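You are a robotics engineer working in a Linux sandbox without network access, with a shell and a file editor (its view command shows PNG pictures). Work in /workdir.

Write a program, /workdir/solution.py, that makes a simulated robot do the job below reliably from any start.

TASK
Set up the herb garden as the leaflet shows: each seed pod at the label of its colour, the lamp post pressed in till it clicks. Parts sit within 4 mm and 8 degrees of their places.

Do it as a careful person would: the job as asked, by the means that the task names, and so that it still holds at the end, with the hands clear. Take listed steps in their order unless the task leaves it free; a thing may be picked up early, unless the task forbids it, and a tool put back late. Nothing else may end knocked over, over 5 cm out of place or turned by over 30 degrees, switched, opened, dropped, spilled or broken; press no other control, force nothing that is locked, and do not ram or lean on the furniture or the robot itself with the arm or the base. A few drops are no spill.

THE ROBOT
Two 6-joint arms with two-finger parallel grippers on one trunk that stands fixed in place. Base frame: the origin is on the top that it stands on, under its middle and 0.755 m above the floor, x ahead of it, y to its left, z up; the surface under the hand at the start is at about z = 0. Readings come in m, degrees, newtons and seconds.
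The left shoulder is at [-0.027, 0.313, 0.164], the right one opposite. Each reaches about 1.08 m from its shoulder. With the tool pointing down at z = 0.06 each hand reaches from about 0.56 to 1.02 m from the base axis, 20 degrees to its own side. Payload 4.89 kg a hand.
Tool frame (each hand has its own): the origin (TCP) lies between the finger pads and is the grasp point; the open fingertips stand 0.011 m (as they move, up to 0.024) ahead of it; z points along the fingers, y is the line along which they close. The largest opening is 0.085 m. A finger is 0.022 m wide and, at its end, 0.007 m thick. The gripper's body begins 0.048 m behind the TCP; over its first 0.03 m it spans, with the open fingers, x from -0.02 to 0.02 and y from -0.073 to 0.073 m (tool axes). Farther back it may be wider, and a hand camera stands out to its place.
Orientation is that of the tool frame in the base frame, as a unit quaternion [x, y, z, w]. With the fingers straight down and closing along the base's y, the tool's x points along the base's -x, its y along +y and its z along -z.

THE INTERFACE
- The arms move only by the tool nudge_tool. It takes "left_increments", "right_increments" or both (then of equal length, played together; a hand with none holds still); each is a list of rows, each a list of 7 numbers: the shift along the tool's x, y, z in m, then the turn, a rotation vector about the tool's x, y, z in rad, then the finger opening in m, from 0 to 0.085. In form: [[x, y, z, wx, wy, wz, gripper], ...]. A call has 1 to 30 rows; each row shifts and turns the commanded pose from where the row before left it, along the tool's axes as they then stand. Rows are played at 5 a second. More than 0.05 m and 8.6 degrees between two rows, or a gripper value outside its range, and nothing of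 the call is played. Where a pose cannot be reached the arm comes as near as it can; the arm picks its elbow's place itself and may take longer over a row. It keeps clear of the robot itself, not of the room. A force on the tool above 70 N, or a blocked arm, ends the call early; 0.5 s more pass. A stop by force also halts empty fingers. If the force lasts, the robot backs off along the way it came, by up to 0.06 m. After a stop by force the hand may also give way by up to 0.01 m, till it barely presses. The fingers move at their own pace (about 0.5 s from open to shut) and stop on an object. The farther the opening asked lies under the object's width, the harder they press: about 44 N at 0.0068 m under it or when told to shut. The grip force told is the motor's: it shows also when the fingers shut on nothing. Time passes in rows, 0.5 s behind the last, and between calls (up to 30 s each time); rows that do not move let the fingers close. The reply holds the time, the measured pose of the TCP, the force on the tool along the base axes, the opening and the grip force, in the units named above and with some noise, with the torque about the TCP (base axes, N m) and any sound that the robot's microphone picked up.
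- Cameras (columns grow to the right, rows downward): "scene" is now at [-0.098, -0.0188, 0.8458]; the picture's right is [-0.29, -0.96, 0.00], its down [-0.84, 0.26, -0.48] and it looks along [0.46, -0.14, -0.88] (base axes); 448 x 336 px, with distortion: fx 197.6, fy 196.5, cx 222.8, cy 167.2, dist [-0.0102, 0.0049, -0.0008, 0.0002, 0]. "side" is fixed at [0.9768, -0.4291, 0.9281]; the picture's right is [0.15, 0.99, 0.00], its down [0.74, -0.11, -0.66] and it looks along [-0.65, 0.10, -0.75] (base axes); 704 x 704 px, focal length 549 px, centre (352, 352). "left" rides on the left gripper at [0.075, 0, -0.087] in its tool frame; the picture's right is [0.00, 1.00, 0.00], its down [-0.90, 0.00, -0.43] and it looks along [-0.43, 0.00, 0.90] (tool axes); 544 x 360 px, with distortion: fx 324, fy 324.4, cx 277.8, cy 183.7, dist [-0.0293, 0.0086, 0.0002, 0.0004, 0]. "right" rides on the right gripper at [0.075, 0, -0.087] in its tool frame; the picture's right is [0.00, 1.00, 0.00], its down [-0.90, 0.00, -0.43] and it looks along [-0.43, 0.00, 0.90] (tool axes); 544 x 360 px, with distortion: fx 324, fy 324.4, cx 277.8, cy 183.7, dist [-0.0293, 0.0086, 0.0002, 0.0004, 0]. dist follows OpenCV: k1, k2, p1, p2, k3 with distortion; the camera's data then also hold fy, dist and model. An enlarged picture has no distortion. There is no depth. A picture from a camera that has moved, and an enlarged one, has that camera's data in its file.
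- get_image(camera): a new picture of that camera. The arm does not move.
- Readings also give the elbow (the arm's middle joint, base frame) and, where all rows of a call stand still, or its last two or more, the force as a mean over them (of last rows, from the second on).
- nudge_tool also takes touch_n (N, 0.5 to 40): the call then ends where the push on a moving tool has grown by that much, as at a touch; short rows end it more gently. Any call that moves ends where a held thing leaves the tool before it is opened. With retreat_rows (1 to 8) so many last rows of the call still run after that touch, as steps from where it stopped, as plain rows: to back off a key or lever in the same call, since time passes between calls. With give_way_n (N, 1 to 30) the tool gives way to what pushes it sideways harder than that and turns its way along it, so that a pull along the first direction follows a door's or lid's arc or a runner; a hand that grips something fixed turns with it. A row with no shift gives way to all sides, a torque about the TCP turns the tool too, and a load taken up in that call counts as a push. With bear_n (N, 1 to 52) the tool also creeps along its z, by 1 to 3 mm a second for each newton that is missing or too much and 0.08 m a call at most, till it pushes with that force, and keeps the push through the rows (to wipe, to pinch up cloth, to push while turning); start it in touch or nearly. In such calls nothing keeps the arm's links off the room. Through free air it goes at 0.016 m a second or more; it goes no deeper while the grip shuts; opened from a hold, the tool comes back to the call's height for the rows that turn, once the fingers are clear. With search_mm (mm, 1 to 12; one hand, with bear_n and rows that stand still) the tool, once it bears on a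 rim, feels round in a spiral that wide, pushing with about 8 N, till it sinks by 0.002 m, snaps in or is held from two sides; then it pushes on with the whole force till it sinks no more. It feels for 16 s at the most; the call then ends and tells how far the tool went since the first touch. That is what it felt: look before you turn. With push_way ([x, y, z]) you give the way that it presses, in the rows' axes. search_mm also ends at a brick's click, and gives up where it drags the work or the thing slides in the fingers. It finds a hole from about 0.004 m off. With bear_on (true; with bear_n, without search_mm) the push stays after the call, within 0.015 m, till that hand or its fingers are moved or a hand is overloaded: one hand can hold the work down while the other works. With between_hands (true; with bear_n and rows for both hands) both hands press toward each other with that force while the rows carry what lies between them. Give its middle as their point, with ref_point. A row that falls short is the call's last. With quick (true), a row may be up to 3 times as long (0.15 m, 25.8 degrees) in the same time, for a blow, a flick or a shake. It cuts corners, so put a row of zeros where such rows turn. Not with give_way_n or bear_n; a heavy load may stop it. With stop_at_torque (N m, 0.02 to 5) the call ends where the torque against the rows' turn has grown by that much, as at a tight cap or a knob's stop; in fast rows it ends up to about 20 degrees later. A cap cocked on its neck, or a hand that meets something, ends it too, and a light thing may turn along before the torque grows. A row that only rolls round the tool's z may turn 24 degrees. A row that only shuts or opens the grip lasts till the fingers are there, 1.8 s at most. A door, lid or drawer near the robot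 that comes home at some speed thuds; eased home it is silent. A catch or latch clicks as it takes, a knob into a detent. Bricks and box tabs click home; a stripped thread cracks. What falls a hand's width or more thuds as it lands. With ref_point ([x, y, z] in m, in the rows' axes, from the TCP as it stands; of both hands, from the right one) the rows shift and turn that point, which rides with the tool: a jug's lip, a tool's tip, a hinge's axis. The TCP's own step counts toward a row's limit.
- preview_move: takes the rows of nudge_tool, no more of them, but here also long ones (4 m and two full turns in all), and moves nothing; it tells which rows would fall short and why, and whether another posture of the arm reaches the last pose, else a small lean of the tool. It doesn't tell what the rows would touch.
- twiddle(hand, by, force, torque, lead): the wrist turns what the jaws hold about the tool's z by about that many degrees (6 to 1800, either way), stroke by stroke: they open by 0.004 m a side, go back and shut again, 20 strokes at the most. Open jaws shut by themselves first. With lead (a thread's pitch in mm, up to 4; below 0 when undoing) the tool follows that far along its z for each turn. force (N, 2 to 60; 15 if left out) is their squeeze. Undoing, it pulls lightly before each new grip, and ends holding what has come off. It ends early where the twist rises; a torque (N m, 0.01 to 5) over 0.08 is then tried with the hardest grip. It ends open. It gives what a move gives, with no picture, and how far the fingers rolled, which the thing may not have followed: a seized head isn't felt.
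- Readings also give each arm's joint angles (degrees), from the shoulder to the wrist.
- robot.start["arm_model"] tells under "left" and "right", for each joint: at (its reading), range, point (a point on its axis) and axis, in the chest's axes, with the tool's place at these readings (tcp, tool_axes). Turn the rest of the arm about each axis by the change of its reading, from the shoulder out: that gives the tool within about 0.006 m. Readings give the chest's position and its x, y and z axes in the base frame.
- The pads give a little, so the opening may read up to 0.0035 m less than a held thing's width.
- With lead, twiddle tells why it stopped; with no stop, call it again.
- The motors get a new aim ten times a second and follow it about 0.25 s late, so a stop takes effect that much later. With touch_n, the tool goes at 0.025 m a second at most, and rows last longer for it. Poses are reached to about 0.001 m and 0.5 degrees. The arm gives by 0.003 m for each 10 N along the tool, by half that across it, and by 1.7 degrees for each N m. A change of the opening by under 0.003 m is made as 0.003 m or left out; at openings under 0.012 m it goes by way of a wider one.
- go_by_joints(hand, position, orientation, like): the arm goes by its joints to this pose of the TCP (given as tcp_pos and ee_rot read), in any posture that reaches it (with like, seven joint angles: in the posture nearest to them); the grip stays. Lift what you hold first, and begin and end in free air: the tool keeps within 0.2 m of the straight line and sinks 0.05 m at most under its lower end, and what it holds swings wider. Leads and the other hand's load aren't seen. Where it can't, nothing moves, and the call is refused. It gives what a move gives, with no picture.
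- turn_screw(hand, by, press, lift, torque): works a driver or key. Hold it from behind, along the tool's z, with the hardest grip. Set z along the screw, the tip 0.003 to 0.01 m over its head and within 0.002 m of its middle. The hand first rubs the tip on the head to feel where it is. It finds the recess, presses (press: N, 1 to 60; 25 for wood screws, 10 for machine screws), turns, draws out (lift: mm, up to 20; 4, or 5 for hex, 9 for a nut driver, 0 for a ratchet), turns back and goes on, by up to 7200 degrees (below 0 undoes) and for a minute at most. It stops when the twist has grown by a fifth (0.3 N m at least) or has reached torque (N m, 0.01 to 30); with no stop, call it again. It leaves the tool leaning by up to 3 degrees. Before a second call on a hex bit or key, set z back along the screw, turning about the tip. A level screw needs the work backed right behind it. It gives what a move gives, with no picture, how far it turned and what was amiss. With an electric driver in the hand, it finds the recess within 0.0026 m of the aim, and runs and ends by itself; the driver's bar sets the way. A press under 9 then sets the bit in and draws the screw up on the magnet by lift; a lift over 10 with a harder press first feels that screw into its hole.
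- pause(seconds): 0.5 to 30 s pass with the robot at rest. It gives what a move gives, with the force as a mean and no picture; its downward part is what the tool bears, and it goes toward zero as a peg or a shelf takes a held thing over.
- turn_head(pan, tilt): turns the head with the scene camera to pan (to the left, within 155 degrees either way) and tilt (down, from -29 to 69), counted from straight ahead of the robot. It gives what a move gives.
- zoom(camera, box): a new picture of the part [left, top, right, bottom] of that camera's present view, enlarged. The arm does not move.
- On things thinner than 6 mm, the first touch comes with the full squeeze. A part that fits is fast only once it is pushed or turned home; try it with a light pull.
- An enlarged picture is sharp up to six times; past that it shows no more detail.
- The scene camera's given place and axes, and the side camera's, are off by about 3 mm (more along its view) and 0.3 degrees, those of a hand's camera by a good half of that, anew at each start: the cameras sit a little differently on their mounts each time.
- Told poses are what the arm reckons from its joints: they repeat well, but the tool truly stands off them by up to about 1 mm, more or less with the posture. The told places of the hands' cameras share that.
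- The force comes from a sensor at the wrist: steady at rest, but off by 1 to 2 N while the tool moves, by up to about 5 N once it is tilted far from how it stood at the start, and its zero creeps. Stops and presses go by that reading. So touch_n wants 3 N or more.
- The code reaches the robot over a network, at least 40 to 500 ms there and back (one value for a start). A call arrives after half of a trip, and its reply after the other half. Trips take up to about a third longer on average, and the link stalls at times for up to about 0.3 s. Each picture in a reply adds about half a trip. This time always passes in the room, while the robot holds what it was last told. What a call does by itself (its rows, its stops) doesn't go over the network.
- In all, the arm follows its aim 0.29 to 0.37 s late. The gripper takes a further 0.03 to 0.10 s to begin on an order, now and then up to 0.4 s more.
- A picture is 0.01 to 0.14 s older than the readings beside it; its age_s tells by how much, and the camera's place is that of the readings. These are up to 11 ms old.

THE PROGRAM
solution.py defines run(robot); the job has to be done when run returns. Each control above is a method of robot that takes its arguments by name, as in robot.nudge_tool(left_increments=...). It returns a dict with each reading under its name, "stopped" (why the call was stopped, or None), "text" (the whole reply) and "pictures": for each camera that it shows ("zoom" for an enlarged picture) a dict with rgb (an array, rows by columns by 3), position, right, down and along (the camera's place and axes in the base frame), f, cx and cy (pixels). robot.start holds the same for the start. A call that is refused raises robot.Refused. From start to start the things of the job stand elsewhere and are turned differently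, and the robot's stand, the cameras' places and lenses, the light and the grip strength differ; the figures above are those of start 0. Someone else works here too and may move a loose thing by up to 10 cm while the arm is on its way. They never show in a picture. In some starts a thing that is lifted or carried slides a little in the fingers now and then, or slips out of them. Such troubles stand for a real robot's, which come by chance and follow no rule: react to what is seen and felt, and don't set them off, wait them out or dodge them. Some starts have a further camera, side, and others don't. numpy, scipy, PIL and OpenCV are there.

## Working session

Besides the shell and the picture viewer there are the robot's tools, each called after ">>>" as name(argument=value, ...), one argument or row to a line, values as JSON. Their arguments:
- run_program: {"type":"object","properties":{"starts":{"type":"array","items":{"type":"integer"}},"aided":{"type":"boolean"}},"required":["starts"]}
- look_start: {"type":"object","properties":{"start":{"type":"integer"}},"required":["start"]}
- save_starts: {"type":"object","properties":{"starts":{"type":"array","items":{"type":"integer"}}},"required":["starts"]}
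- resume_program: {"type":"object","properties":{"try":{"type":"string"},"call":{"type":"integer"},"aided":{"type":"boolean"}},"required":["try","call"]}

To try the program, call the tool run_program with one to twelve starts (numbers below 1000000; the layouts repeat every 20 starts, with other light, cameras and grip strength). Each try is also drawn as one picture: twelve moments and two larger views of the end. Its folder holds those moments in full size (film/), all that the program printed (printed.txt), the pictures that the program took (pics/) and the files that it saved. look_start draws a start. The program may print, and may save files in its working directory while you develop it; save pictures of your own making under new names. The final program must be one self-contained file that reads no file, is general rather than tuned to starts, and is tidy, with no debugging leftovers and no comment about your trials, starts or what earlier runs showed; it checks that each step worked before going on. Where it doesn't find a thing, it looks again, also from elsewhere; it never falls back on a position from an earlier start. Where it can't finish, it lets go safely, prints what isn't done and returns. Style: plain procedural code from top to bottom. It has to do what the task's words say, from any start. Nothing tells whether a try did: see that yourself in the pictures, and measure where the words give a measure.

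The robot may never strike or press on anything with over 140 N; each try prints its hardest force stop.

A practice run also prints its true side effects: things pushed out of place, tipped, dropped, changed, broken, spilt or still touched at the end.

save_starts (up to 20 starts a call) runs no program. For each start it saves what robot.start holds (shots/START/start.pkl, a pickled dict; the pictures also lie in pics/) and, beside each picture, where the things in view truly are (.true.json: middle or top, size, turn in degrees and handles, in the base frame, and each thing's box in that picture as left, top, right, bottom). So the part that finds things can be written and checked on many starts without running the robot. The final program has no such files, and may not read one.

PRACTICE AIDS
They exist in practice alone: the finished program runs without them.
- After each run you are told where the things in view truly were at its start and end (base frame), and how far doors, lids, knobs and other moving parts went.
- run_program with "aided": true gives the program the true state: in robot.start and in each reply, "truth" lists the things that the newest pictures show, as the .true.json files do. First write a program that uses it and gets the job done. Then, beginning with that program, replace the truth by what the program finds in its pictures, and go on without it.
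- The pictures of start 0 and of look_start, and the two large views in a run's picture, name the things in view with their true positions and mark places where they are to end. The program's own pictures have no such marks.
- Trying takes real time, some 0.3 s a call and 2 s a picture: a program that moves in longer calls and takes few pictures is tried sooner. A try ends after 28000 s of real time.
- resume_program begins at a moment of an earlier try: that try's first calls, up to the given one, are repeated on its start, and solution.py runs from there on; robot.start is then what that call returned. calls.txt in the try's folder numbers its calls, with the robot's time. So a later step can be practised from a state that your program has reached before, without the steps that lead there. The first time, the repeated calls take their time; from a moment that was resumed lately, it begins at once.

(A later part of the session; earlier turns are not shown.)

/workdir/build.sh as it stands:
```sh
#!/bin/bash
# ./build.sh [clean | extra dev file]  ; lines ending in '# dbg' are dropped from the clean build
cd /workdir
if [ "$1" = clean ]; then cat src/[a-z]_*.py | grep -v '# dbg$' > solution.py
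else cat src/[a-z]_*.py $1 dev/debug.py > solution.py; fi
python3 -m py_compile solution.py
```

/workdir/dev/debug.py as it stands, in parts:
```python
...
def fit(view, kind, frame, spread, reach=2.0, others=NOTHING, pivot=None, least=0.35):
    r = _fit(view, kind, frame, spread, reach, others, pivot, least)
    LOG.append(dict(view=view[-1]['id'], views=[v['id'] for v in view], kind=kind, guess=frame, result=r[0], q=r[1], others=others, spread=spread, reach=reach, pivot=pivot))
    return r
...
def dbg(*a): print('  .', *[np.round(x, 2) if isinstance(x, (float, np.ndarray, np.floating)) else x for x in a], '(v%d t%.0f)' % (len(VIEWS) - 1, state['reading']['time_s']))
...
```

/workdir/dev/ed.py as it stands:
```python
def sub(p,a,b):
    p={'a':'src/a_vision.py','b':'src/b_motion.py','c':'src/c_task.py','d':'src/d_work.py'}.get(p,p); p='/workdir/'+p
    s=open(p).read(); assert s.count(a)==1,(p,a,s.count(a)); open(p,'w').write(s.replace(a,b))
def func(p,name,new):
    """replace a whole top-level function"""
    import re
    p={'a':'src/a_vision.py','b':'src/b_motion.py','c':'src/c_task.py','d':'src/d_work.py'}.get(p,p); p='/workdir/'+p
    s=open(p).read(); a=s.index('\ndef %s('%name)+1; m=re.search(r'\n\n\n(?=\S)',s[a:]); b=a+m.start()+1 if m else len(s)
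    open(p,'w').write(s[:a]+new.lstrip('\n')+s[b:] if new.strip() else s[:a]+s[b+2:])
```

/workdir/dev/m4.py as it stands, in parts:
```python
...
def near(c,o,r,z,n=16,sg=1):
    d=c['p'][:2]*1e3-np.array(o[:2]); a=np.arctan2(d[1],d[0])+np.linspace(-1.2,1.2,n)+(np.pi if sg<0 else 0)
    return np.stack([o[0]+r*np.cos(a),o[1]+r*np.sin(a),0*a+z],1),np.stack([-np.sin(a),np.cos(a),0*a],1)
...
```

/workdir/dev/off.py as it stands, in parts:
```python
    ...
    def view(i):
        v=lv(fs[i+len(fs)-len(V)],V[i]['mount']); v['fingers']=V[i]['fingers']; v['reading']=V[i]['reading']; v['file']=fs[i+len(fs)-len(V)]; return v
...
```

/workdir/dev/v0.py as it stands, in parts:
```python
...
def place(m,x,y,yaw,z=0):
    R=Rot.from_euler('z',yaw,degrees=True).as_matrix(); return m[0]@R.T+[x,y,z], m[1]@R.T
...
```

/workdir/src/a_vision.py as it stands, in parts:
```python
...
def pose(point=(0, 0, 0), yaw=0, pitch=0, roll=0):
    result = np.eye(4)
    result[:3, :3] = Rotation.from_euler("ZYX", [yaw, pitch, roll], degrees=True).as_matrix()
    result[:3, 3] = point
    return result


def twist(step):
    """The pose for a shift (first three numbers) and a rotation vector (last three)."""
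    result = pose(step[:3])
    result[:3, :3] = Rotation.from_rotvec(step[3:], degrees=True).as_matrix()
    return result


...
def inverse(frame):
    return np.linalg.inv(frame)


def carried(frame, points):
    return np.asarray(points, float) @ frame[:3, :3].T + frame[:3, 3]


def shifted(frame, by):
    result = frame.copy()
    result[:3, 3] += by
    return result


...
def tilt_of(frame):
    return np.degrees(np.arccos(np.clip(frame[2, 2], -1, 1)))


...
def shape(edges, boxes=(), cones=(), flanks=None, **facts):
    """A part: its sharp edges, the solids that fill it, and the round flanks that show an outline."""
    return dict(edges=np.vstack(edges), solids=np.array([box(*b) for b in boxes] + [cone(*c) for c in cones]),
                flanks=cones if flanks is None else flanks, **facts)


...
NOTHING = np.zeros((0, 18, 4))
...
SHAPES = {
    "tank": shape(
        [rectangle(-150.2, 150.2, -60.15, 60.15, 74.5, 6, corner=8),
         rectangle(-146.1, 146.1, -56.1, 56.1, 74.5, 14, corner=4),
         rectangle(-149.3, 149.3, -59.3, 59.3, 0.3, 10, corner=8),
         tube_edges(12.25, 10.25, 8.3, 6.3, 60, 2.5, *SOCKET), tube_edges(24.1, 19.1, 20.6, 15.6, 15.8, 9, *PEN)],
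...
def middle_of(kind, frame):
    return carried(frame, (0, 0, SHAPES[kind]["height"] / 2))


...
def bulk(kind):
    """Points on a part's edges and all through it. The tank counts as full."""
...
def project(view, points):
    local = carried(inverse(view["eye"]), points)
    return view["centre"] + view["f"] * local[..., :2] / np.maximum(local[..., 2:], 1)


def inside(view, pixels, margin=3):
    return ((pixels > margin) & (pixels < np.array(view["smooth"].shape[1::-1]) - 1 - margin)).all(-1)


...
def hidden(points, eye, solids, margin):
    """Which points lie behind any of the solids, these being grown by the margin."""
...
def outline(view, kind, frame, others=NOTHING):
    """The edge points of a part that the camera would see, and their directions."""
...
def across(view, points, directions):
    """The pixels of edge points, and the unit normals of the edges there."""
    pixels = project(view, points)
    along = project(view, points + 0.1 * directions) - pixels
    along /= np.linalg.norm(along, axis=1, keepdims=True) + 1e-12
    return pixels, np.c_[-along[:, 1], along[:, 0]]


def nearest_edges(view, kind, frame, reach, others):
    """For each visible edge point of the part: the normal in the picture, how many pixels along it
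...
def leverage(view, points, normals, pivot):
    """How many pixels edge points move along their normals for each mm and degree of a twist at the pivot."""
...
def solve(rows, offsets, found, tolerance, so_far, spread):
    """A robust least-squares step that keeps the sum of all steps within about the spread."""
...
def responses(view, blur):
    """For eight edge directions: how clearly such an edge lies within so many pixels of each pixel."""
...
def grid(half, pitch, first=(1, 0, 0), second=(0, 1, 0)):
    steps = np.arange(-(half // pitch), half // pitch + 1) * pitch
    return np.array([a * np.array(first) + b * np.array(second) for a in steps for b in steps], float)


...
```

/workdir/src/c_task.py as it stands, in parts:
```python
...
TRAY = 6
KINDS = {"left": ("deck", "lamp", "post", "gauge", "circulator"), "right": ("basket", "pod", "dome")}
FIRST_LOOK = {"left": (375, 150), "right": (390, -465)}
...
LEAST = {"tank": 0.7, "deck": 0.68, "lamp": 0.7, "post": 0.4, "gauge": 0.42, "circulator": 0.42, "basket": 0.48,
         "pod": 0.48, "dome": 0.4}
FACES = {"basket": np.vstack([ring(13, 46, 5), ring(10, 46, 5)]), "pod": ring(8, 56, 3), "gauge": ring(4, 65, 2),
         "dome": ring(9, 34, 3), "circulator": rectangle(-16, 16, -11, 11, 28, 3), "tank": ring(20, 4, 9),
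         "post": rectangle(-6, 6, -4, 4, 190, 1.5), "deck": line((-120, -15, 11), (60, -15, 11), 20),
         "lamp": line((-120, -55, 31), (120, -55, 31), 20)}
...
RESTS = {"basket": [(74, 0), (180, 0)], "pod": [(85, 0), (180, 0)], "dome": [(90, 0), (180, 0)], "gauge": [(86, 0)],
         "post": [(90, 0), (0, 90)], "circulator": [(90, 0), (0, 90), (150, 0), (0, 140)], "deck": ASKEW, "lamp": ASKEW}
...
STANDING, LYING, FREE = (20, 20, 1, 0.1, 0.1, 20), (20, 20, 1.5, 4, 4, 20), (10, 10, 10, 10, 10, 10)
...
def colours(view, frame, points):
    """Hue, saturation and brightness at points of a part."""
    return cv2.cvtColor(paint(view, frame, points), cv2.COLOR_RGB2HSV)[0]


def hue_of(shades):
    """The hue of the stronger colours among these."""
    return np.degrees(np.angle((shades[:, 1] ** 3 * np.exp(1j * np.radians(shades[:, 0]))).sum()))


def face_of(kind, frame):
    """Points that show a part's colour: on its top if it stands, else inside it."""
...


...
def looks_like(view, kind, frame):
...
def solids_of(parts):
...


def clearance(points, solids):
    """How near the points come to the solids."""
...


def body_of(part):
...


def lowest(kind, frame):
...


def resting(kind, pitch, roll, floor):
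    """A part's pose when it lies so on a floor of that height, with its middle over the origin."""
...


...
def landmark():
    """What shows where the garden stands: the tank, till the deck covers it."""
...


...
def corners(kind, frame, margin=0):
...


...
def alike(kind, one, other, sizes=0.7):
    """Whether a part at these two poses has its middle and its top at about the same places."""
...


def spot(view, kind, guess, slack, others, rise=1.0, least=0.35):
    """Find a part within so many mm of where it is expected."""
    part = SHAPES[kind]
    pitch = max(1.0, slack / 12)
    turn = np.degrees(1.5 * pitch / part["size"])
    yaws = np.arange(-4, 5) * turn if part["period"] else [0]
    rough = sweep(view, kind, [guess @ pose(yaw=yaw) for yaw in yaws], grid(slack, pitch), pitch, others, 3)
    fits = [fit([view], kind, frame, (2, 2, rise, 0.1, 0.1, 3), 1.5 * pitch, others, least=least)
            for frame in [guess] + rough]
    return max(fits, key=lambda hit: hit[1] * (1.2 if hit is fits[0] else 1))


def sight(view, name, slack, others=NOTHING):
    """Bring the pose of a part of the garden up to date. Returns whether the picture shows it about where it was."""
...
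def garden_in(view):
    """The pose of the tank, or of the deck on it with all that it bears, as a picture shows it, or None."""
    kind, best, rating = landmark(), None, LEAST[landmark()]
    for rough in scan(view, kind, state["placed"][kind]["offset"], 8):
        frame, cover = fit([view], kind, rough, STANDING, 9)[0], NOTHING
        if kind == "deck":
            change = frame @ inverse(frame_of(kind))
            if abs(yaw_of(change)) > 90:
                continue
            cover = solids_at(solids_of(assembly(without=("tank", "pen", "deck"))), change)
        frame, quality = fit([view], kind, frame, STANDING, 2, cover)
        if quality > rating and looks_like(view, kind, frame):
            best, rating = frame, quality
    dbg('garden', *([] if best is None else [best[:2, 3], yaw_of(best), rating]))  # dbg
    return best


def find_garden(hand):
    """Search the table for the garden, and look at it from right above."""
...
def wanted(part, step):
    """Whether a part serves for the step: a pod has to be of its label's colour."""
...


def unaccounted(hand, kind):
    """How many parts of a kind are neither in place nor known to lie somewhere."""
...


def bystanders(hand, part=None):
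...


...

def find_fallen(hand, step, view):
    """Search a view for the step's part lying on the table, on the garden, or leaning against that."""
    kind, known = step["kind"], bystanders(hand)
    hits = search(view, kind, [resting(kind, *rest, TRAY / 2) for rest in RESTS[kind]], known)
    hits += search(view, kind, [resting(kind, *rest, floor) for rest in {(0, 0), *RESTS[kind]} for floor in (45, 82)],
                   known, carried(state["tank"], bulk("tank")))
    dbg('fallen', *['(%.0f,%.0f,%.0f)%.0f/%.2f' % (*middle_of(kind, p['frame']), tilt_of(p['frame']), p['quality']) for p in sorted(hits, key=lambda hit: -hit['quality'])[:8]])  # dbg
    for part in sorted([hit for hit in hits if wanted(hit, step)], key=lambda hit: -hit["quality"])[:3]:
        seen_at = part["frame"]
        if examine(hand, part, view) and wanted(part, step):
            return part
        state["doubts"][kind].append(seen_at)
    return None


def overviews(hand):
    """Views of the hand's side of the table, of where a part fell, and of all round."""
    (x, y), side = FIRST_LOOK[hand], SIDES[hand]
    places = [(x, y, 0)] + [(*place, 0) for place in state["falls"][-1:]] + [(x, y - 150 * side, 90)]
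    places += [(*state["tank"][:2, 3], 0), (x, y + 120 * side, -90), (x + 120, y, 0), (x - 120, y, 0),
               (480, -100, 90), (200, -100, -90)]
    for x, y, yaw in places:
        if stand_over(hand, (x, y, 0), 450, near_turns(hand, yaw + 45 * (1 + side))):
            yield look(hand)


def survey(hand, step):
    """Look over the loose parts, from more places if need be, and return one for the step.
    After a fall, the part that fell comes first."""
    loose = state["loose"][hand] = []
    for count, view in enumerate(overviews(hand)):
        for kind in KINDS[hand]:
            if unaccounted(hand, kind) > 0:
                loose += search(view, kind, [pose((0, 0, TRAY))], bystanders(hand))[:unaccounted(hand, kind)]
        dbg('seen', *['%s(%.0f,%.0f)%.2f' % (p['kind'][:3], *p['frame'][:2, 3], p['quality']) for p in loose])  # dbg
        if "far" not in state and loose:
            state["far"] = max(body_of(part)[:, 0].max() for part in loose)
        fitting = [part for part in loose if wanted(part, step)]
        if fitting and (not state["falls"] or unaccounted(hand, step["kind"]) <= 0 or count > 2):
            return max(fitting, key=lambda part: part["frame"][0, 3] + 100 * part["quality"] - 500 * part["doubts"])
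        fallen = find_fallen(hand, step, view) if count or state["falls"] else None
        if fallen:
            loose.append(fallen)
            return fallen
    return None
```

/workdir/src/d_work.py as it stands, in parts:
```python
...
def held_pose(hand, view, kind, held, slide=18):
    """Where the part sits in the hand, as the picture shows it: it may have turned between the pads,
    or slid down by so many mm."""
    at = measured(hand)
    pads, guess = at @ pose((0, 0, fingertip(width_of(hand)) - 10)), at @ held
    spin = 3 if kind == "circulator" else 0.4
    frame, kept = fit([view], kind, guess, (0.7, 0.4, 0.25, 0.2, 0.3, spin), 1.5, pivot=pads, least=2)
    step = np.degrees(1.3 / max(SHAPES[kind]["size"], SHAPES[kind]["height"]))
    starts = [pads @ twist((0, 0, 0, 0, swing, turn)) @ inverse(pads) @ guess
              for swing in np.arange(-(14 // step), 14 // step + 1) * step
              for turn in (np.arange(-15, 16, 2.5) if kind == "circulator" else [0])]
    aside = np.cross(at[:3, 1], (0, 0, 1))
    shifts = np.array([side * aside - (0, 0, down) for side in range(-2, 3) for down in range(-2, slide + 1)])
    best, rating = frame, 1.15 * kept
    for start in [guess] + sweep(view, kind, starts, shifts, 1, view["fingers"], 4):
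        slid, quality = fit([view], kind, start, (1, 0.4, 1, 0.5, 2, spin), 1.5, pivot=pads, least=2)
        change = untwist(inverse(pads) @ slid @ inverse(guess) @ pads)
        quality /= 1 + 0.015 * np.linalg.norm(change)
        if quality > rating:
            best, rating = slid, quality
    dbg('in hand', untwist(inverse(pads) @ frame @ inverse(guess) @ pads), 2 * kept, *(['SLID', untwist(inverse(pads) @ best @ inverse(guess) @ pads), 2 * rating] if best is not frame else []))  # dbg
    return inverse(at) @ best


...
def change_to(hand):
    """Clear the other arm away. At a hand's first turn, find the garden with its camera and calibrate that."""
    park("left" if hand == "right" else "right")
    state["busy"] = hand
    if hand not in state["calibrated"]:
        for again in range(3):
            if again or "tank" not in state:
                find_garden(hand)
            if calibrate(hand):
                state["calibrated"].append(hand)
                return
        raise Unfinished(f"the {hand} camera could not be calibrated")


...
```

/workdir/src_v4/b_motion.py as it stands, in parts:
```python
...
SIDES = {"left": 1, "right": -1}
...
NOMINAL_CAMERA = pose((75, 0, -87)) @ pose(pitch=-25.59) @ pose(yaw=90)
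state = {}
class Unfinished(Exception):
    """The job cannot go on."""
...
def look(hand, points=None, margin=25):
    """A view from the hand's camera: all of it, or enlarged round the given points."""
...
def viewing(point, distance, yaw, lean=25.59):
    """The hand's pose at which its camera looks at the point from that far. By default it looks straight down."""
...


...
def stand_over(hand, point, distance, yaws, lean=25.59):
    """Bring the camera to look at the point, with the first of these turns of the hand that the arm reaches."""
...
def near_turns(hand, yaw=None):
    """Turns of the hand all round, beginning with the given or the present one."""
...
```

View /workdir/tmp/a.png

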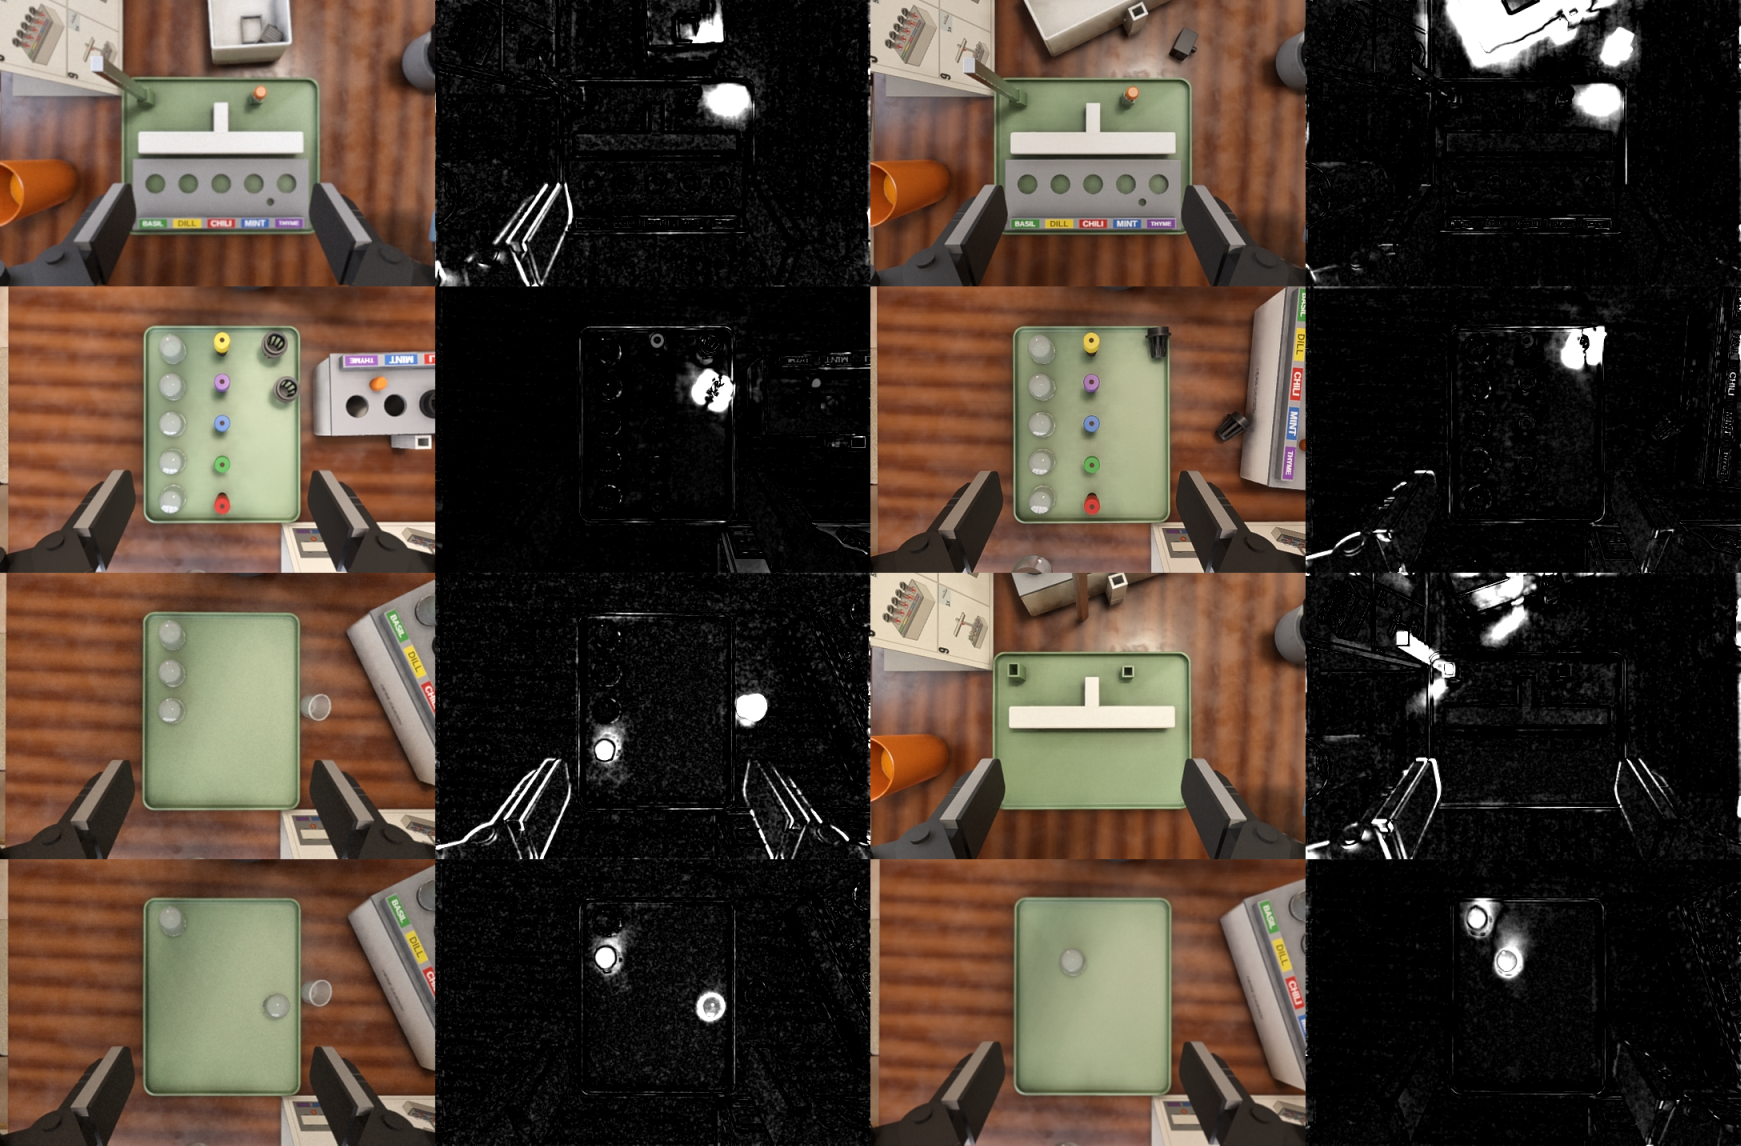

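```bash
cd /workdir; cp -r src src_v5; cd dev; cat > e40.py <<'E'
from ed import *
sub('a','''def inside(view, pixels, margin=3):''','''def on_level(view, pixels, height):
    """Where the rays through these pixels meet a level plane."""
    rays = np.c_[(pixels - view["centre"]) / view["f"], np.ones(len(pixels))] @ view["eye"][:3, :3].T
    return view["eye"][:3, 3] + rays * (height - view["eye"][2, 3]) / np.minimum(rays[:, 2:], -0.3)


def changes(view, earlier):
    """The view with only those edges that lie where it differs from an earlier one from the same place."""
    now, marks, differences = view["smooth"], np.float32([(0, 0), (500, 0), (0, 300), (500, 300)]), []
    warp = cv2.getPerspectiveTransform(np.float32(project(earlier, on_level(view, marks, 30))), marks)
    for matrix in (warp, np.eye(3)):
        then = cv2.warpPerspective(earlier["smooth"], matrix, now.shape[1::-1], borderMode=cv2.BORDER_REPLICATE)
        then = np.minimum(then * np.median((now + 1) / (then + 1), axis=(0, 1)), 255)
        differences.append(np.maximum(cv2.erode(then, None) - now, now - cv2.dilate(then, None)).max(2))
    changed = cv2.dilate(cv2.erode(np.uint8(np.minimum(*differences) > 10), None), None, iterations=7)
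    return dict(view, tensor=view["tensor"] * changed[..., None], responses={})


def inside(view, pixels, margin=3):''')
func('a','sweep','''
def votes(view, kind, frame, shifts, pitch, others):
    """How well the picture agrees with the part at this pose under each of the shifts."""
    points, directions = outline(view, kind, frame, others)
    if len(points) < 12:
        return np.zeros(len(shifts))
    every, camera = -(-len(points) // 90), inverse(view["eye"])
    points, directions = points[::every], directions[::every]
    normals = across(view, points, directions)[1]
    bins = np.round(np.arctan2(normals[:, 1], normals[:, 0]) / (np.pi / 8)).astype(int) % 8
    depth = max(50, carried(camera, middle_of(kind, frame))[2])
    maps = responses(view, int(np.clip(round(0.5 * pitch * view["f"] / depth), 1, 8)))
    x, y, z = (np.float32(carried(camera, points))[None] + np.float32(shifts @ camera[:3, :3].T)[:, None]).T
    zoom = np.float32(view["f"]) / np.maximum(z, 1)
    u = np.clip(x * zoom + np.float32(view["centre"][0] + 0.5), 0, maps.shape[2] - 1).astype(np.int32)
    v = np.clip(y * zoom + np.float32(view["centre"][1] + 0.5), 0, maps.shape[1] - 1).astype(np.int32)
    return maps[bins[:, None], v, u].mean(0)


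def sweep(views, kind, frames, shifts, pitch, others=NOTHING):
    """Try the part at each of the frames under each of the shifts. Yields distinct poses, the best first."""
    part, ranked = SHAPES[kind], []
    for frame in frames:
        scores = sum(votes(view, kind, frame, shifts, pitch, others) for view in views)
        for _ in range(4):
            best = scores.argmax()
            ranked += [(scores[best], shifted(frame, shifts[best]))] * bool(scores[best] > 0)
            scores[np.linalg.norm(shifts - shifts[best], axis=1) < 3 * pitch] = 0
    marks, given = [(0, 0, 0), (0, 0, part["height"]), (part["size"] if part["period"] else 0, 0, 0)], np.zeros((0, 3, 3))
    for _, frame in sorted(ranked, key=lambda entry: -entry[0]):
        if (abs(given - carried(frame, marks)).max((1, 2)) > 2.5 * pitch).all():
            given = np.concatenate([given, [carried(frame, marks)]])
            yield frame


def first(count, items):
    return list(itertools.islice(items, count))
''')
func('a','scan','''
def scan(view, kind, rest, near=None):
    """The places for parts of a kind that rest like this, turned any way, the likeliest first: in all the picture,
    or only near the given points."""
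    part, upright = SHAPES[kind], tilt_of(rest) < 1
    length = part["size"] if upright else max(part["size"], part["height"] / 2)
    pitch, tile = (8, 240) if length > 100 else (5, 150) if length > 50 else (3, 90)
    period = part["period"] if upright else 360
    yaws = np.linspace(0, period, int(period / np.degrees(1.2 * pitch / length)) or 1, endpoint=False)
    edges = np.argwhere(view["tensor"][..., 2] > (2 * view["grain"]) ** 2)[:, ::-1]
    tiles = tile * np.unique(np.round(on_level(view, edges, middle_of(kind, rest)[2])[:, :2] / tile), axis=0)
    frames = [pose((*middle, 0), yaw) @ rest for middle in tiles for yaw in yaws
              if near is None or np.linalg.norm(near[:, :2] - middle, axis=1).min() < 0.75 * tile]
    return sweep([view], kind, frames, grid(tile / 2, pitch), pitch)
''')
sub('c','''    rough = sweep(view, kind, [guess @ pose(yaw=yaw) for yaw in yaws], grid(slack, pitch), pitch, others, 3)
''','''    rough = first(3, sweep([view], kind, [guess @ pose(yaw=yaw) for yaw in yaws], grid(slack, pitch), pitch, others))
''')
sub('c','''in scan(view, kind, state["placed"][kind]["offset"], 8):''','''in first(8, scan(view, kind, state["placed"][kind]["offset"])):''')
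sub('d','''sweep(view, kind, starts, shifts, 1, view["fingers"], 4):''','''first(4, sweep([view], kind, starts, shifts, 1, view["fingers"])):''')
E
python3 e40.py; grep -n "\bfirst\b" ../src/*.py | grep -v '"""' | cut -c1-150
```

```text
../src/a_vision.py:424:def first(count, items):
../src/a_vision.py:428:def grid(half, pitch, first=(1, 0, 0), second=(0, 1, 0)):
../src/a_vision.py:430:    return np.array([a * np.array(first) + b * np.array(second) for a in steps for b in steps], float)
../src/b_motion.py:69:    first = centre + WRIST_LINK * back / np.linalg.norm(back)
../src/b_motion.py:70:    return np.array([centre, first, first + SIDES[hand] * WRIST_ASIDE * normal])
../src/b_motion.py:73:def between(hand, first, last, stride, turn):
../src/b_motion.py:75:    spin = wrist_turn(hand, last) + arm_bearing(hand, last) - wrist_turn(hand, first) - arm_bearing(hand, first)
../src/b_motion.py:76:    tip = np.r_[0, 0, 0, untwist(inverse(pose(yaw=spin) @ first) @ last)[3:]]
../src/b_motion.py:77:    near, far = (complex(*from_base(hand, frame)) for frame in (first, last))
../src/b_motion.py:78:    count = max(1, int(np.ceil(max(abs(spin) / turn, np.linalg.norm((last - first)[:3, 3]) / stride))))
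../src/b_motion.py:80:        path = [first]
../src/b_motion.py:82:            onward = pose(yaw=share * spin) @ first @ twist(share * tip)
../src/b_motion.py:85:            onward[2, 3] = first[2, 3] + share * (last[2, 3] - first[2, 3])
../src/b_motion.py:95:    for first, last in zip([state["aim"][hand], *targets], targets):
../src/b_motion.py:96:        steps = np.vstack([between(hand, first, last, stride, turn)[1], np.zeros((rest, 6))])
../src/b_motion.py:105:    for first in range(0, len(rows), 30):
../src/b_motion.py:107:            reading = state["robot"].nudge_tool(**{hand + "_increments": rows[first:first + 30]}, **options)
../src/c_task.py:155:    rough = first(3, sweep([view], kind, [guess @ pose(yaw=yaw) for yaw in yaws], grid(slack, pitch), pitch, others))
../src/c_task.py:175:    for rough in first(8, scan(view, kind, state["placed"][kind]["offset"])):
../src/d_work.py:95:    legs = [between(hand, first, last, 8, 2)[0][:-1] for first, last in zip(stops, stops[1:])]
../src/d_work.py:237:    for start in [guess] + first(4, sweep([view], kind, starts, shifts, 1, view["fingers"])):
../src/d_work.py:304:    # A part that would hide its place from the camera stops beside it first.
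```

```bash
cd /workdir/dev; sed -i 's/\bfirst(\([0-9]\)/leading(\1/; s/^def first(count/def leading(count/' ../src/*.py; cat > e41.py <<'E'
from ed import *
func('c','search','''
def search(view, kind, rests, known, least, near=None):
    """The parts of a kind that a picture shows resting in these ways beside the known things, the clearest first.
    Each counts as less clear for each time that a closer look at its place has failed."""
    solids, hits, big = solids_of(known), [], SHAPES[kind]["size"] > 100
    core = np.vstack([FACES[kind][:, :3] - (0, 0, 2), (0, 0, 2)])
    for rest in rests:
        spread = STANDING if tilt_of(rest) < 1 else LYING
        free = (rough for rough in scan(view, kind, rest, near) if clearance(carried(rough, core), solids) > 0)
        for rough in leading(8 if big else 60, free):
            frame, quality = fit([view], kind, rough, spread, 9 if big else 3.5)
            if quality > least - 0.15 and looks_like(view, kind, frame):
                frame, quality = fit([view], kind, frame, spread, 1.0, solids)
                if quality < least + 0.1 and tilt_of(rest) < 1:
                    frame, quality = spot(view, kind, frame, 5, solids)
                hits.append(dict(kind=kind, frame=frame, quality=quality, views=[],
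                                 doubts=sum(alike(kind, frame, other) for other in state["doubts"][kind]),
                                 hue=hue_of(colours(view, frame, face_of(kind, frame)))))
    return distinct(hit for hit in hits if hit["quality"] > least and hit["doubts"] < 2)


def distinct(hits):
    found = []
    for hit in sorted(hits, key=lambda entry: 0.25 * entry["doubts"] - entry["quality"]):
        found += [hit] * (not any(alike(hit["kind"], hit["frame"], other["frame"], 1.5) for other in found))
    return found
''')
E
python3 e41.py; sed -n 1,60p t26.py; grep -n "seen\|fallen" ../runs/022_start25/log.txt | tail -22 | cut -c1-220
```

```text
from off import *
import off
view,V,L=load_run('021_start10')
state.update(pickle.load(open('/workdir/runs/021_start10/cp_dome1.pkl','rb')))
state['doubts']=collections.defaultdict(list)
seq=[]
off.stand_over=lambda *a,**k: True
off.look=lambda *a,**k: view(seq.pop(0))
off.near_turns=lambda *a,**k:[0]
v=view(73); t=time.time()
print([(h['frame'][:3,3],round(h['quality'],2)) for h in search(v,'dome',[pose((0,0,6))],assembly())])
state['loose']['right']=[]
hits=search(v,'dome',[resting('dome',180,0,3)],assembly()); p=hits[0]; seq[:]=[74,75]; t=time.time()
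print(examine('right',p,v),time.time()-t)
state.update(pickle.load(open('/workdir/runs/021_start10/cp_post.pkl','rb')))
print(frame_of('deck')[:3,3],yaw_of(frame_of('deck')))
for i in (107,118,119,120,121,122):
    seq[:]=[i]*5; old=state['tank'].copy()
    try: find_garden('left')
    except Unfinished as e: print(i,e)
    state['tank']=old
v=view(107); sight(v,'deck',8); sight(v,'post',3)
v=view(115); e=[e for e in L if e['view']==115 and e['kind']=='lamp'][0]
sight(v,'deck',8,solids_of([dict(kind='lamp',frame=e['result'])]))
203:  . seen bas(375,-380)0.76 bas(247,-380)0.65 bas(311,-380)0.65 pod(504,-465)0.85 pod(376,-465)0.80 pod(440,-465)0.78 pod(247,-465)0.74 pod(312,-465)0.67 dom(247,-550)0.68 dom(376,-550)0.56 dom(504,-550)0.53 dom(312,-
204:  . fallen (452,-196,21)78/0.58 (528,-282,21)72/0.57 (v104 t1050)
219:  . seen bas(376,-380)0.78 bas(312,-380)0.70 bas(247,-380)0.59 pod(376,-465)0.83 pod(504,-465)0.83 pod(440,-465)0.81 pod(247,-465)0.66 pod(312,-465)0.59 dom(376,-550)0.63 dom(312,-550)0.59 dom(247,-550)0.55 dom(440,-
226:  . seen bas(311,-380)0.70 bas(380,-356)0.66 bas(247,-380)0.63 pod(376,-465)0.87 pod(504,-465)0.86 pod(440,-464)0.77 pod(247,-465)0.71 pod(312,-465)0.62 dom(312,-550)0.65 dom(247,-550)0.61 dom(376,-550)0.58 dom(504,-
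229:  . seen bas(452,-396)0.82 bas(311,-380)0.66 bas(247,-380)0.62 pod(504,-465)0.86 pod(440,-465)0.82 pod(376,-465)0.78 pod(247,-466)0.68 pod(312,-466)0.60 dom(247,-550)0.62 dom(311,-550)0.60 dom(376,-550)0.54 dom(439,-
241:  . seen bas(312,-380)0.70 bas(247,-380)0.62 pod(504,-465)0.86 pod(376,-465)0.85 pod(440,-465)0.83 pod(247,-465)0.67 pod(312,-465)0.62 dom(248,-550)0.72 dom(376,-550)0.62 dom(312,-550)0.61 dom(440,-550)0.45 dom(504,-
248:  . seen bas(320,-361)0.65 bas(247,-380)0.58 pod(504,-465)0.82 pod(440,-465)0.79 pod(376,-465)0.79 pod(248,-465)0.69 pod(312,-465)0.63 dom(248,-550)0.69 dom(376,-550)0.57 dom(313,-550)0.55 dom(440,-551)0.48 dom(504,-
260:  . seen pod(504,-465)0.86 pod(440,-465)0.85 pod(376,-465)0.81 pod(248,-465)0.70 pod(312,-466)0.60 dom(376,-550)0.67 dom(312,-550)0.58 dom(248,-550)0.58 dom(246,-379)0.51 dom(504,-550)0.51 (v124 t1214)
261:  . seen pod(504,-465)0.86 pod(440,-465)0.85 pod(376,-465)0.81 pod(248,-465)0.70 pod(312,-466)0.60 dom(376,-550)0.67 dom(312,-550)0.58 dom(248,-550)0.58 dom(246,-379)0.51 dom(504,-550)0.51 (v125 t1218)
262:  . fallen (v125 t1218)
263:  . seen pod(504,-465)0.86 pod(440,-465)0.85 pod(376,-465)0.81 pod(248,-465)0.70 pod(312,-466)0.60 dom(376,-550)0.67 dom(312,-550)0.58 dom(248,-550)0.58 dom(246,-379)0.51 dom(504,-550)0.51 (v126 t1236)
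264:  . fallen (v126 t1236)
265:  . seen pod(504,-465)0.86 pod(440,-465)0.85 pod(376,-465)0.81 pod(248,-465)0.70 pod(312,-466)0.60 dom(376,-550)0.67 dom(312,-550)0.58 dom(248,-550)0.58 dom(246,-379)0.51 dom(504,-550)0.51 (v127 t1255)
266:  . fallen (v127 t1255)
267:  . seen pod(504,-465)0.86 pod(440,-465)0.85 pod(376,-465)0.81 pod(248,-465)0.70 pod(312,-466)0.60 dom(376,-550)0.67 dom(312,-550)0.58 dom(248,-550)0.58 dom(246,-379)0.51 dom(504,-550)0.51 (v128 t1267)
268:  . fallen (v128 t1267)
269:  . seen pod(504,-465)0.86 pod(440,-465)0.85 pod(376,-465)0.81 pod(248,-465)0.70 pod(312,-466)0.60 dom(376,-550)0.67 dom(312,-550)0.58 dom(248,-550)0.58 dom(246,-379)0.51 dom(504,-550)0.51 (v129 t1282)
270:  . fallen (v129 t1282)
271:  . seen pod(504,-465)0.86 pod(440,-465)0.85 pod(376,-465)0.81 pod(248,-465)0.70 pod(312,-466)0.60 dom(376,-550)0.67 dom(312,-550)0.58 dom(248,-550)0.58 dom(246,-379)0.51 dom(504,-550)0.51 (v130 t1299)
272:  . fallen (416,-86,21)79/0.56 (424,-60,63)79/0.51 (425,-95,63)78/0.49 (v130 t1299)
276:  . seen pod(504,-465)0.86 pod(440,-465)0.85 pod(376,-465)0.81 pod(248,-465)0.70 pod(312,-466)0.60 dom(376,-550)0.67 dom(312,-550)0.58 dom(248,-550)0.58 dom(246,-379)0.51 dom(504,-550)0.51 (v134 t1326)
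277:  . fallen (244,-190,100)80/0.56 (67,19,21)70/0.48 (v134 t1326)
```

```bash
cd /workdir/dev; cat > e42.py <<'E'
from ed import *
func('a','fit','''
def confirmed(views, kind, frame, others):
    """For each edge point of the part that the views should show, whether they do."""
    matches = [nearest_edges(view, kind, frame, 0.6, others)[2:] for view in views]
    return np.concatenate([found & (abs(offsets) < np.maximum(0.8, 0.5 * scale)) for offsets, found, scale in matches])


def fit(views, kind, frame, spread, reach=2.0, others=NOTHING, pivot=None, least=0.35):
    """Refine a part's pose in one or more views. The spread says how far it may shift along and turn about the
    pivot's axes. Returns the pose and the share of its visible edges (at least so many of all) that is confirmed."""
    pivot = pose(middle_of(kind, frame)) if pivot is None else pivot
    spread, total, moved = np.array(spread, float), np.zeros(6), frame
    for span in (reach, 0.7 * reach, 0.5 * reach, 0.8, 0.5):
        matches = [(view, *nearest_edges(view, kind, moved, span, others)) for view in views]
        columns = zip(*[(leverage(view, points, normals, pivot), *rest) for view, points, normals, *rest in matches])
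        rows, offsets, found, scale = (np.concatenate(column) for column in columns)
        if found.sum() < 12:
            return frame, 0.0
        total += solve(rows, offsets, found, np.maximum(0.4, 0.35 * span * scale), total, spread)
        moved = pivot @ twist(total) @ inverse(pivot) @ frame
    shown = confirmed(views, kind, moved, others)
    return moved, shown.sum() / max(len(shown), least * len(views) * len(SHAPES[kind]["edges"]))
''')
func('c','examine','''
def ways_to_lie(kind, frame):
    """Poses about the middle of a fallen part: turned any way if it is short, and else tilted a little."""
    part, middle = SHAPES[kind], middle_of(kind, frame)
    if max(part["size"], part["height"]) > 100:
        return [twist(np.r_[middle, tilt]) @ pose(-middle) @ frame @ pose(yaw=spin)
                for tilt in grid(16, 4) for spin in (0, 90)[:1 + (kind == "post")]]
    return [pose(middle, yaw, pitch) @ pose((0, 0, -part["height"] / 2), spin) for pitch in range(0, 181, 12)
            for yaw in np.linspace(0, 360, 1 + int(30 * np.sin(np.radians(pitch))), endpoint=False)
            for spin in range(0, part["period"] or 1, 15)]


def likelihood(views, kind, frame, others):
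    """How well the views bear a pose out. It counts against it if the part would be sunk in something, or float."""
    points = carried(frame, bulk(kind))
    gap = min(points[:, 2].min(), clearance(points, others) + 1)
    share = (confirmed(views, kind, frame, others) - 0.3).sum() / len(SHAPES[kind]["edges"]) / len(views)
    return share - 0.04 * max(0, -1.5 - gap) - 0.005 * max(0, gap - TRAY - 2)


def examine(hand, part, overview, others):
    """Work out from two near views how a fallen part lies. Returns whether it is there."""
    kind, views = part["kind"], part["views"]
    middle, pitch = middle_of(kind, part["frame"]), 4 if SHAPES[kind]["size"] > 100 else 2
    for lean, turn in ((25, 0), (0, 90)):
        eyes = {yaw + turn: (viewing(middle, 380, yaw + turn, lean) @ NOMINAL_CAMERA)[:3, 3] for yaw in near_turns(hand)}
        yaws = sorted(eyes, key=lambda yaw: hidden(middle + grid(12, 12), eyes[yaw], others, 0).sum())
        if not stand_over(hand, middle, 380, yaws, lean):
            return False
        views.append(look(hand, corners(kind, part["frame"], 40)))
    ray = (middle - views[0]["eye"][:3, 3]) / np.linalg.norm(middle - views[0]["eye"][:3, 3])
    shifts = np.vstack([grid(2 * pitch, pitch) + depth * ray for depth in np.arange(-40, 41, pitch)])
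    rough = leading(120, sweep(views[:1], kind, ways_to_lie(kind, part["frame"]), grid(27, 3), 3, others))
    rough = leading(24, sweep([overview, *views], kind, [part["frame"], *rough], shifts, pitch, others))
    fits = [fit(views, kind, frame, FREE, 2 * pitch, others) for frame in [part["frame"], *rough]]
    part["frame"], quality = max(fits, key=lambda hit: likelihood(views, kind, hit[0], others))
    part["hue"] = hue_of(colours(views[0], part["frame"], face_of(kind, part["frame"])))
    dbg('examine', kind, middle_of(kind, part['frame']), 'tilt', tilt_of(part['frame']), 'low', lowest(kind, part['frame']), quality, looks_like(views[0], kind, part['frame']), likelihood(views, kind, part['frame'], others))  # dbg
    return quality > 0.5 and looks_like(views[0], kind, part["frame"]) and lowest(kind, part["frame"]) > -4
''')
func('c','find_fallen','''
def find_fallen(hand, step, views, least):
    """Search the views for the step's part lying on the table, on the garden, or leaning against that."""
    kind, hits = step["kind"], []
    known = [other for other in bystanders(hand) if not ("views" in other and wanted(other, step))]
    for view in views:
        for floors, near in (((TRAY / 2,), None), ((45, 82), carried(state["tank"], bulk("tank")))):
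            rests = [resting(kind, *rest, floor) for rest in {(0, 0), *RESTS[kind]} for floor in floors]
            hits += [dict(hit, overview=view) for hit in search(view, kind, rests, known, least, near)]
    hits = distinct(hit for hit in hits if wanted(hit, step))
    dbg('fallen', *['(%.0f,%.0f,%.0f)%.0f/%.2f' % (*middle_of(kind, p['frame']), tilt_of(p['frame']), p['quality']) for p in hits[:8]])  # dbg
    for part in hits[:3]:
        seen_at = part["frame"]
        if examine(hand, part, part.pop("overview"), solids_of(known)) and wanted(part, step):
            loose = [other for other in state["loose"][hand] if clearance(body_of(part), solids_of([other])) > -4]
            state["loose"][hand] = loose + [part]
            return part
        state["doubts"][kind] += [seen_at] * 2
    return None
''')
func('c','overviews','''
def watch_garden(hand):
    """A view of the garden, always from the same place. Its pose is brought up to date if it has been moved."""
    state.setdefault("home", state["tank"][:2, 3])
    if not stand_over(hand, (*state["home"], 0), 450, near_turns(hand, 45 * (1 + SIDES[hand]))):
        raise Unfinished("the garden is out of reach")
    view = look(hand)
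    if not sight(view, landmark(), 8):
        find_garden(hand)
    return view


def overviews(hand):
    """Views of the hand's side of the table, of where a part fell, and of all round."""
    (x, y), side = FIRST_LOOK[hand], SIDES[hand]
    places = [(x, y, 0)] + [(*place, 0) for place in state["falls"][-1:]] + [(x, y - 150 * side, 90)]
    places += [(*state["tank"][:2, 3], 90), (x, y + 120 * side, -90), (x + 120, y, 0), (x - 120, y, 0),
               (480, -100, 90), (200, -100, -90)]
    for x, y, yaw in places:
        if stand_over(hand, (x, y, 0), 450, near_turns(hand, yaw + 45 * (1 + side))):
            yield look(hand)
''')
func('c','survey','''
def survey(hand, step):
    """Look over the loose parts, from more places if need be, and return one for the step. A part that fell comes
    first: it is sought where the pictures have changed since all was last in order."""
    state["loose"][hand] = []
    garden = watch_garden(hand)
    for count, view in enumerate(overviews(hand)):
        loose = state["loose"][hand]
        for kind in KINDS[hand]:
            if unaccounted(hand, kind) > 0:
                loose += search(view, kind, [pose((0, 0, TRAY))], bystanders(hand), LEAST[kind])[:unaccounted(hand, kind)]
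        dbg('seen', *['%s(%.0f,%.0f)%.2f' % (p['kind'][:3], *p['frame'][:2, 3], p['quality']) for p in loose])  # dbg
        if "far" not in state and loose:
            state["far"] = max(body_of(part)[:, 0].max() for part in loose)
        if state["in order"] is None or not (count or state["falls"] or any(unaccounted(hand, kind) for kind in KINDS[hand])):
            state["in order"] = garden, view
        fitting, part = [part for part in loose if wanted(part, step)], None
        if count == 0 and (state["falls"] or not fitting):
            part = find_fallen(hand, step, list(map(changes, (garden, view), state["in order"])), 0.3)
        elif not fitting:
            part = find_fallen(hand, step, [view], LEAST[step["kind"]])
        if part or fitting:
            return part or max(fitting, key=lambda hit: hit["frame"][0, 3] + 100 * hit["quality"] - 500 * hit["doubts"])
    return None
''')
sub('d','''    state["busy"] = hand
''','''    state.update({"busy": hand, "in order": None})
''')
E
python3 e42.py; cd ..; ./build.sh; for r in runs/021_* runs/022_*; do grep -H "\. examine" $r/log.txt | sed 's/runs\///; s/\/log.txt:  . examine//' | awk '{k=$1 $2; match($0,/\(v[0-9]+/); v=substr($0,RSTART+2,RLENGTH-2); n[k]++; if(v==pv+1 && $0 ~ /True/ && prev ~ /True/) c[k]=c[k]" "pv; pv=v; prev=$0} END{for(k in n) print k, n[k], c[k]}'; done
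```

```text
021_start10dome 6  74 79 80 81
022_start22circulator 56  8 9 10 11 12 15 16 17 18 23 29 44 49 60 65 71 80 81 82
022_start24circulator 35  10 17 22 28 33 37 38 43 47 53 58
022_start25basket 10  105
022_start25circulator 38  31 45 55 59 64
022_start25deck 2  73
022_start27deck 2  37
022_start27dome 26  146 150 154 158 164 169 174 178 183 187
022_start27basket 4  66 74
022_start27pod 2  105
022_start27circulator 6  15 20 28
022_start28basket 17  59 66 71 79 85
022_start28deck 2  17
022_start28gauge 2  26
022_start33post 48  134 139 140 145 146 154 157 162 169 176 180 184 188 195
022_start33basket 4  64
022_start33gauge 4  23 27
```

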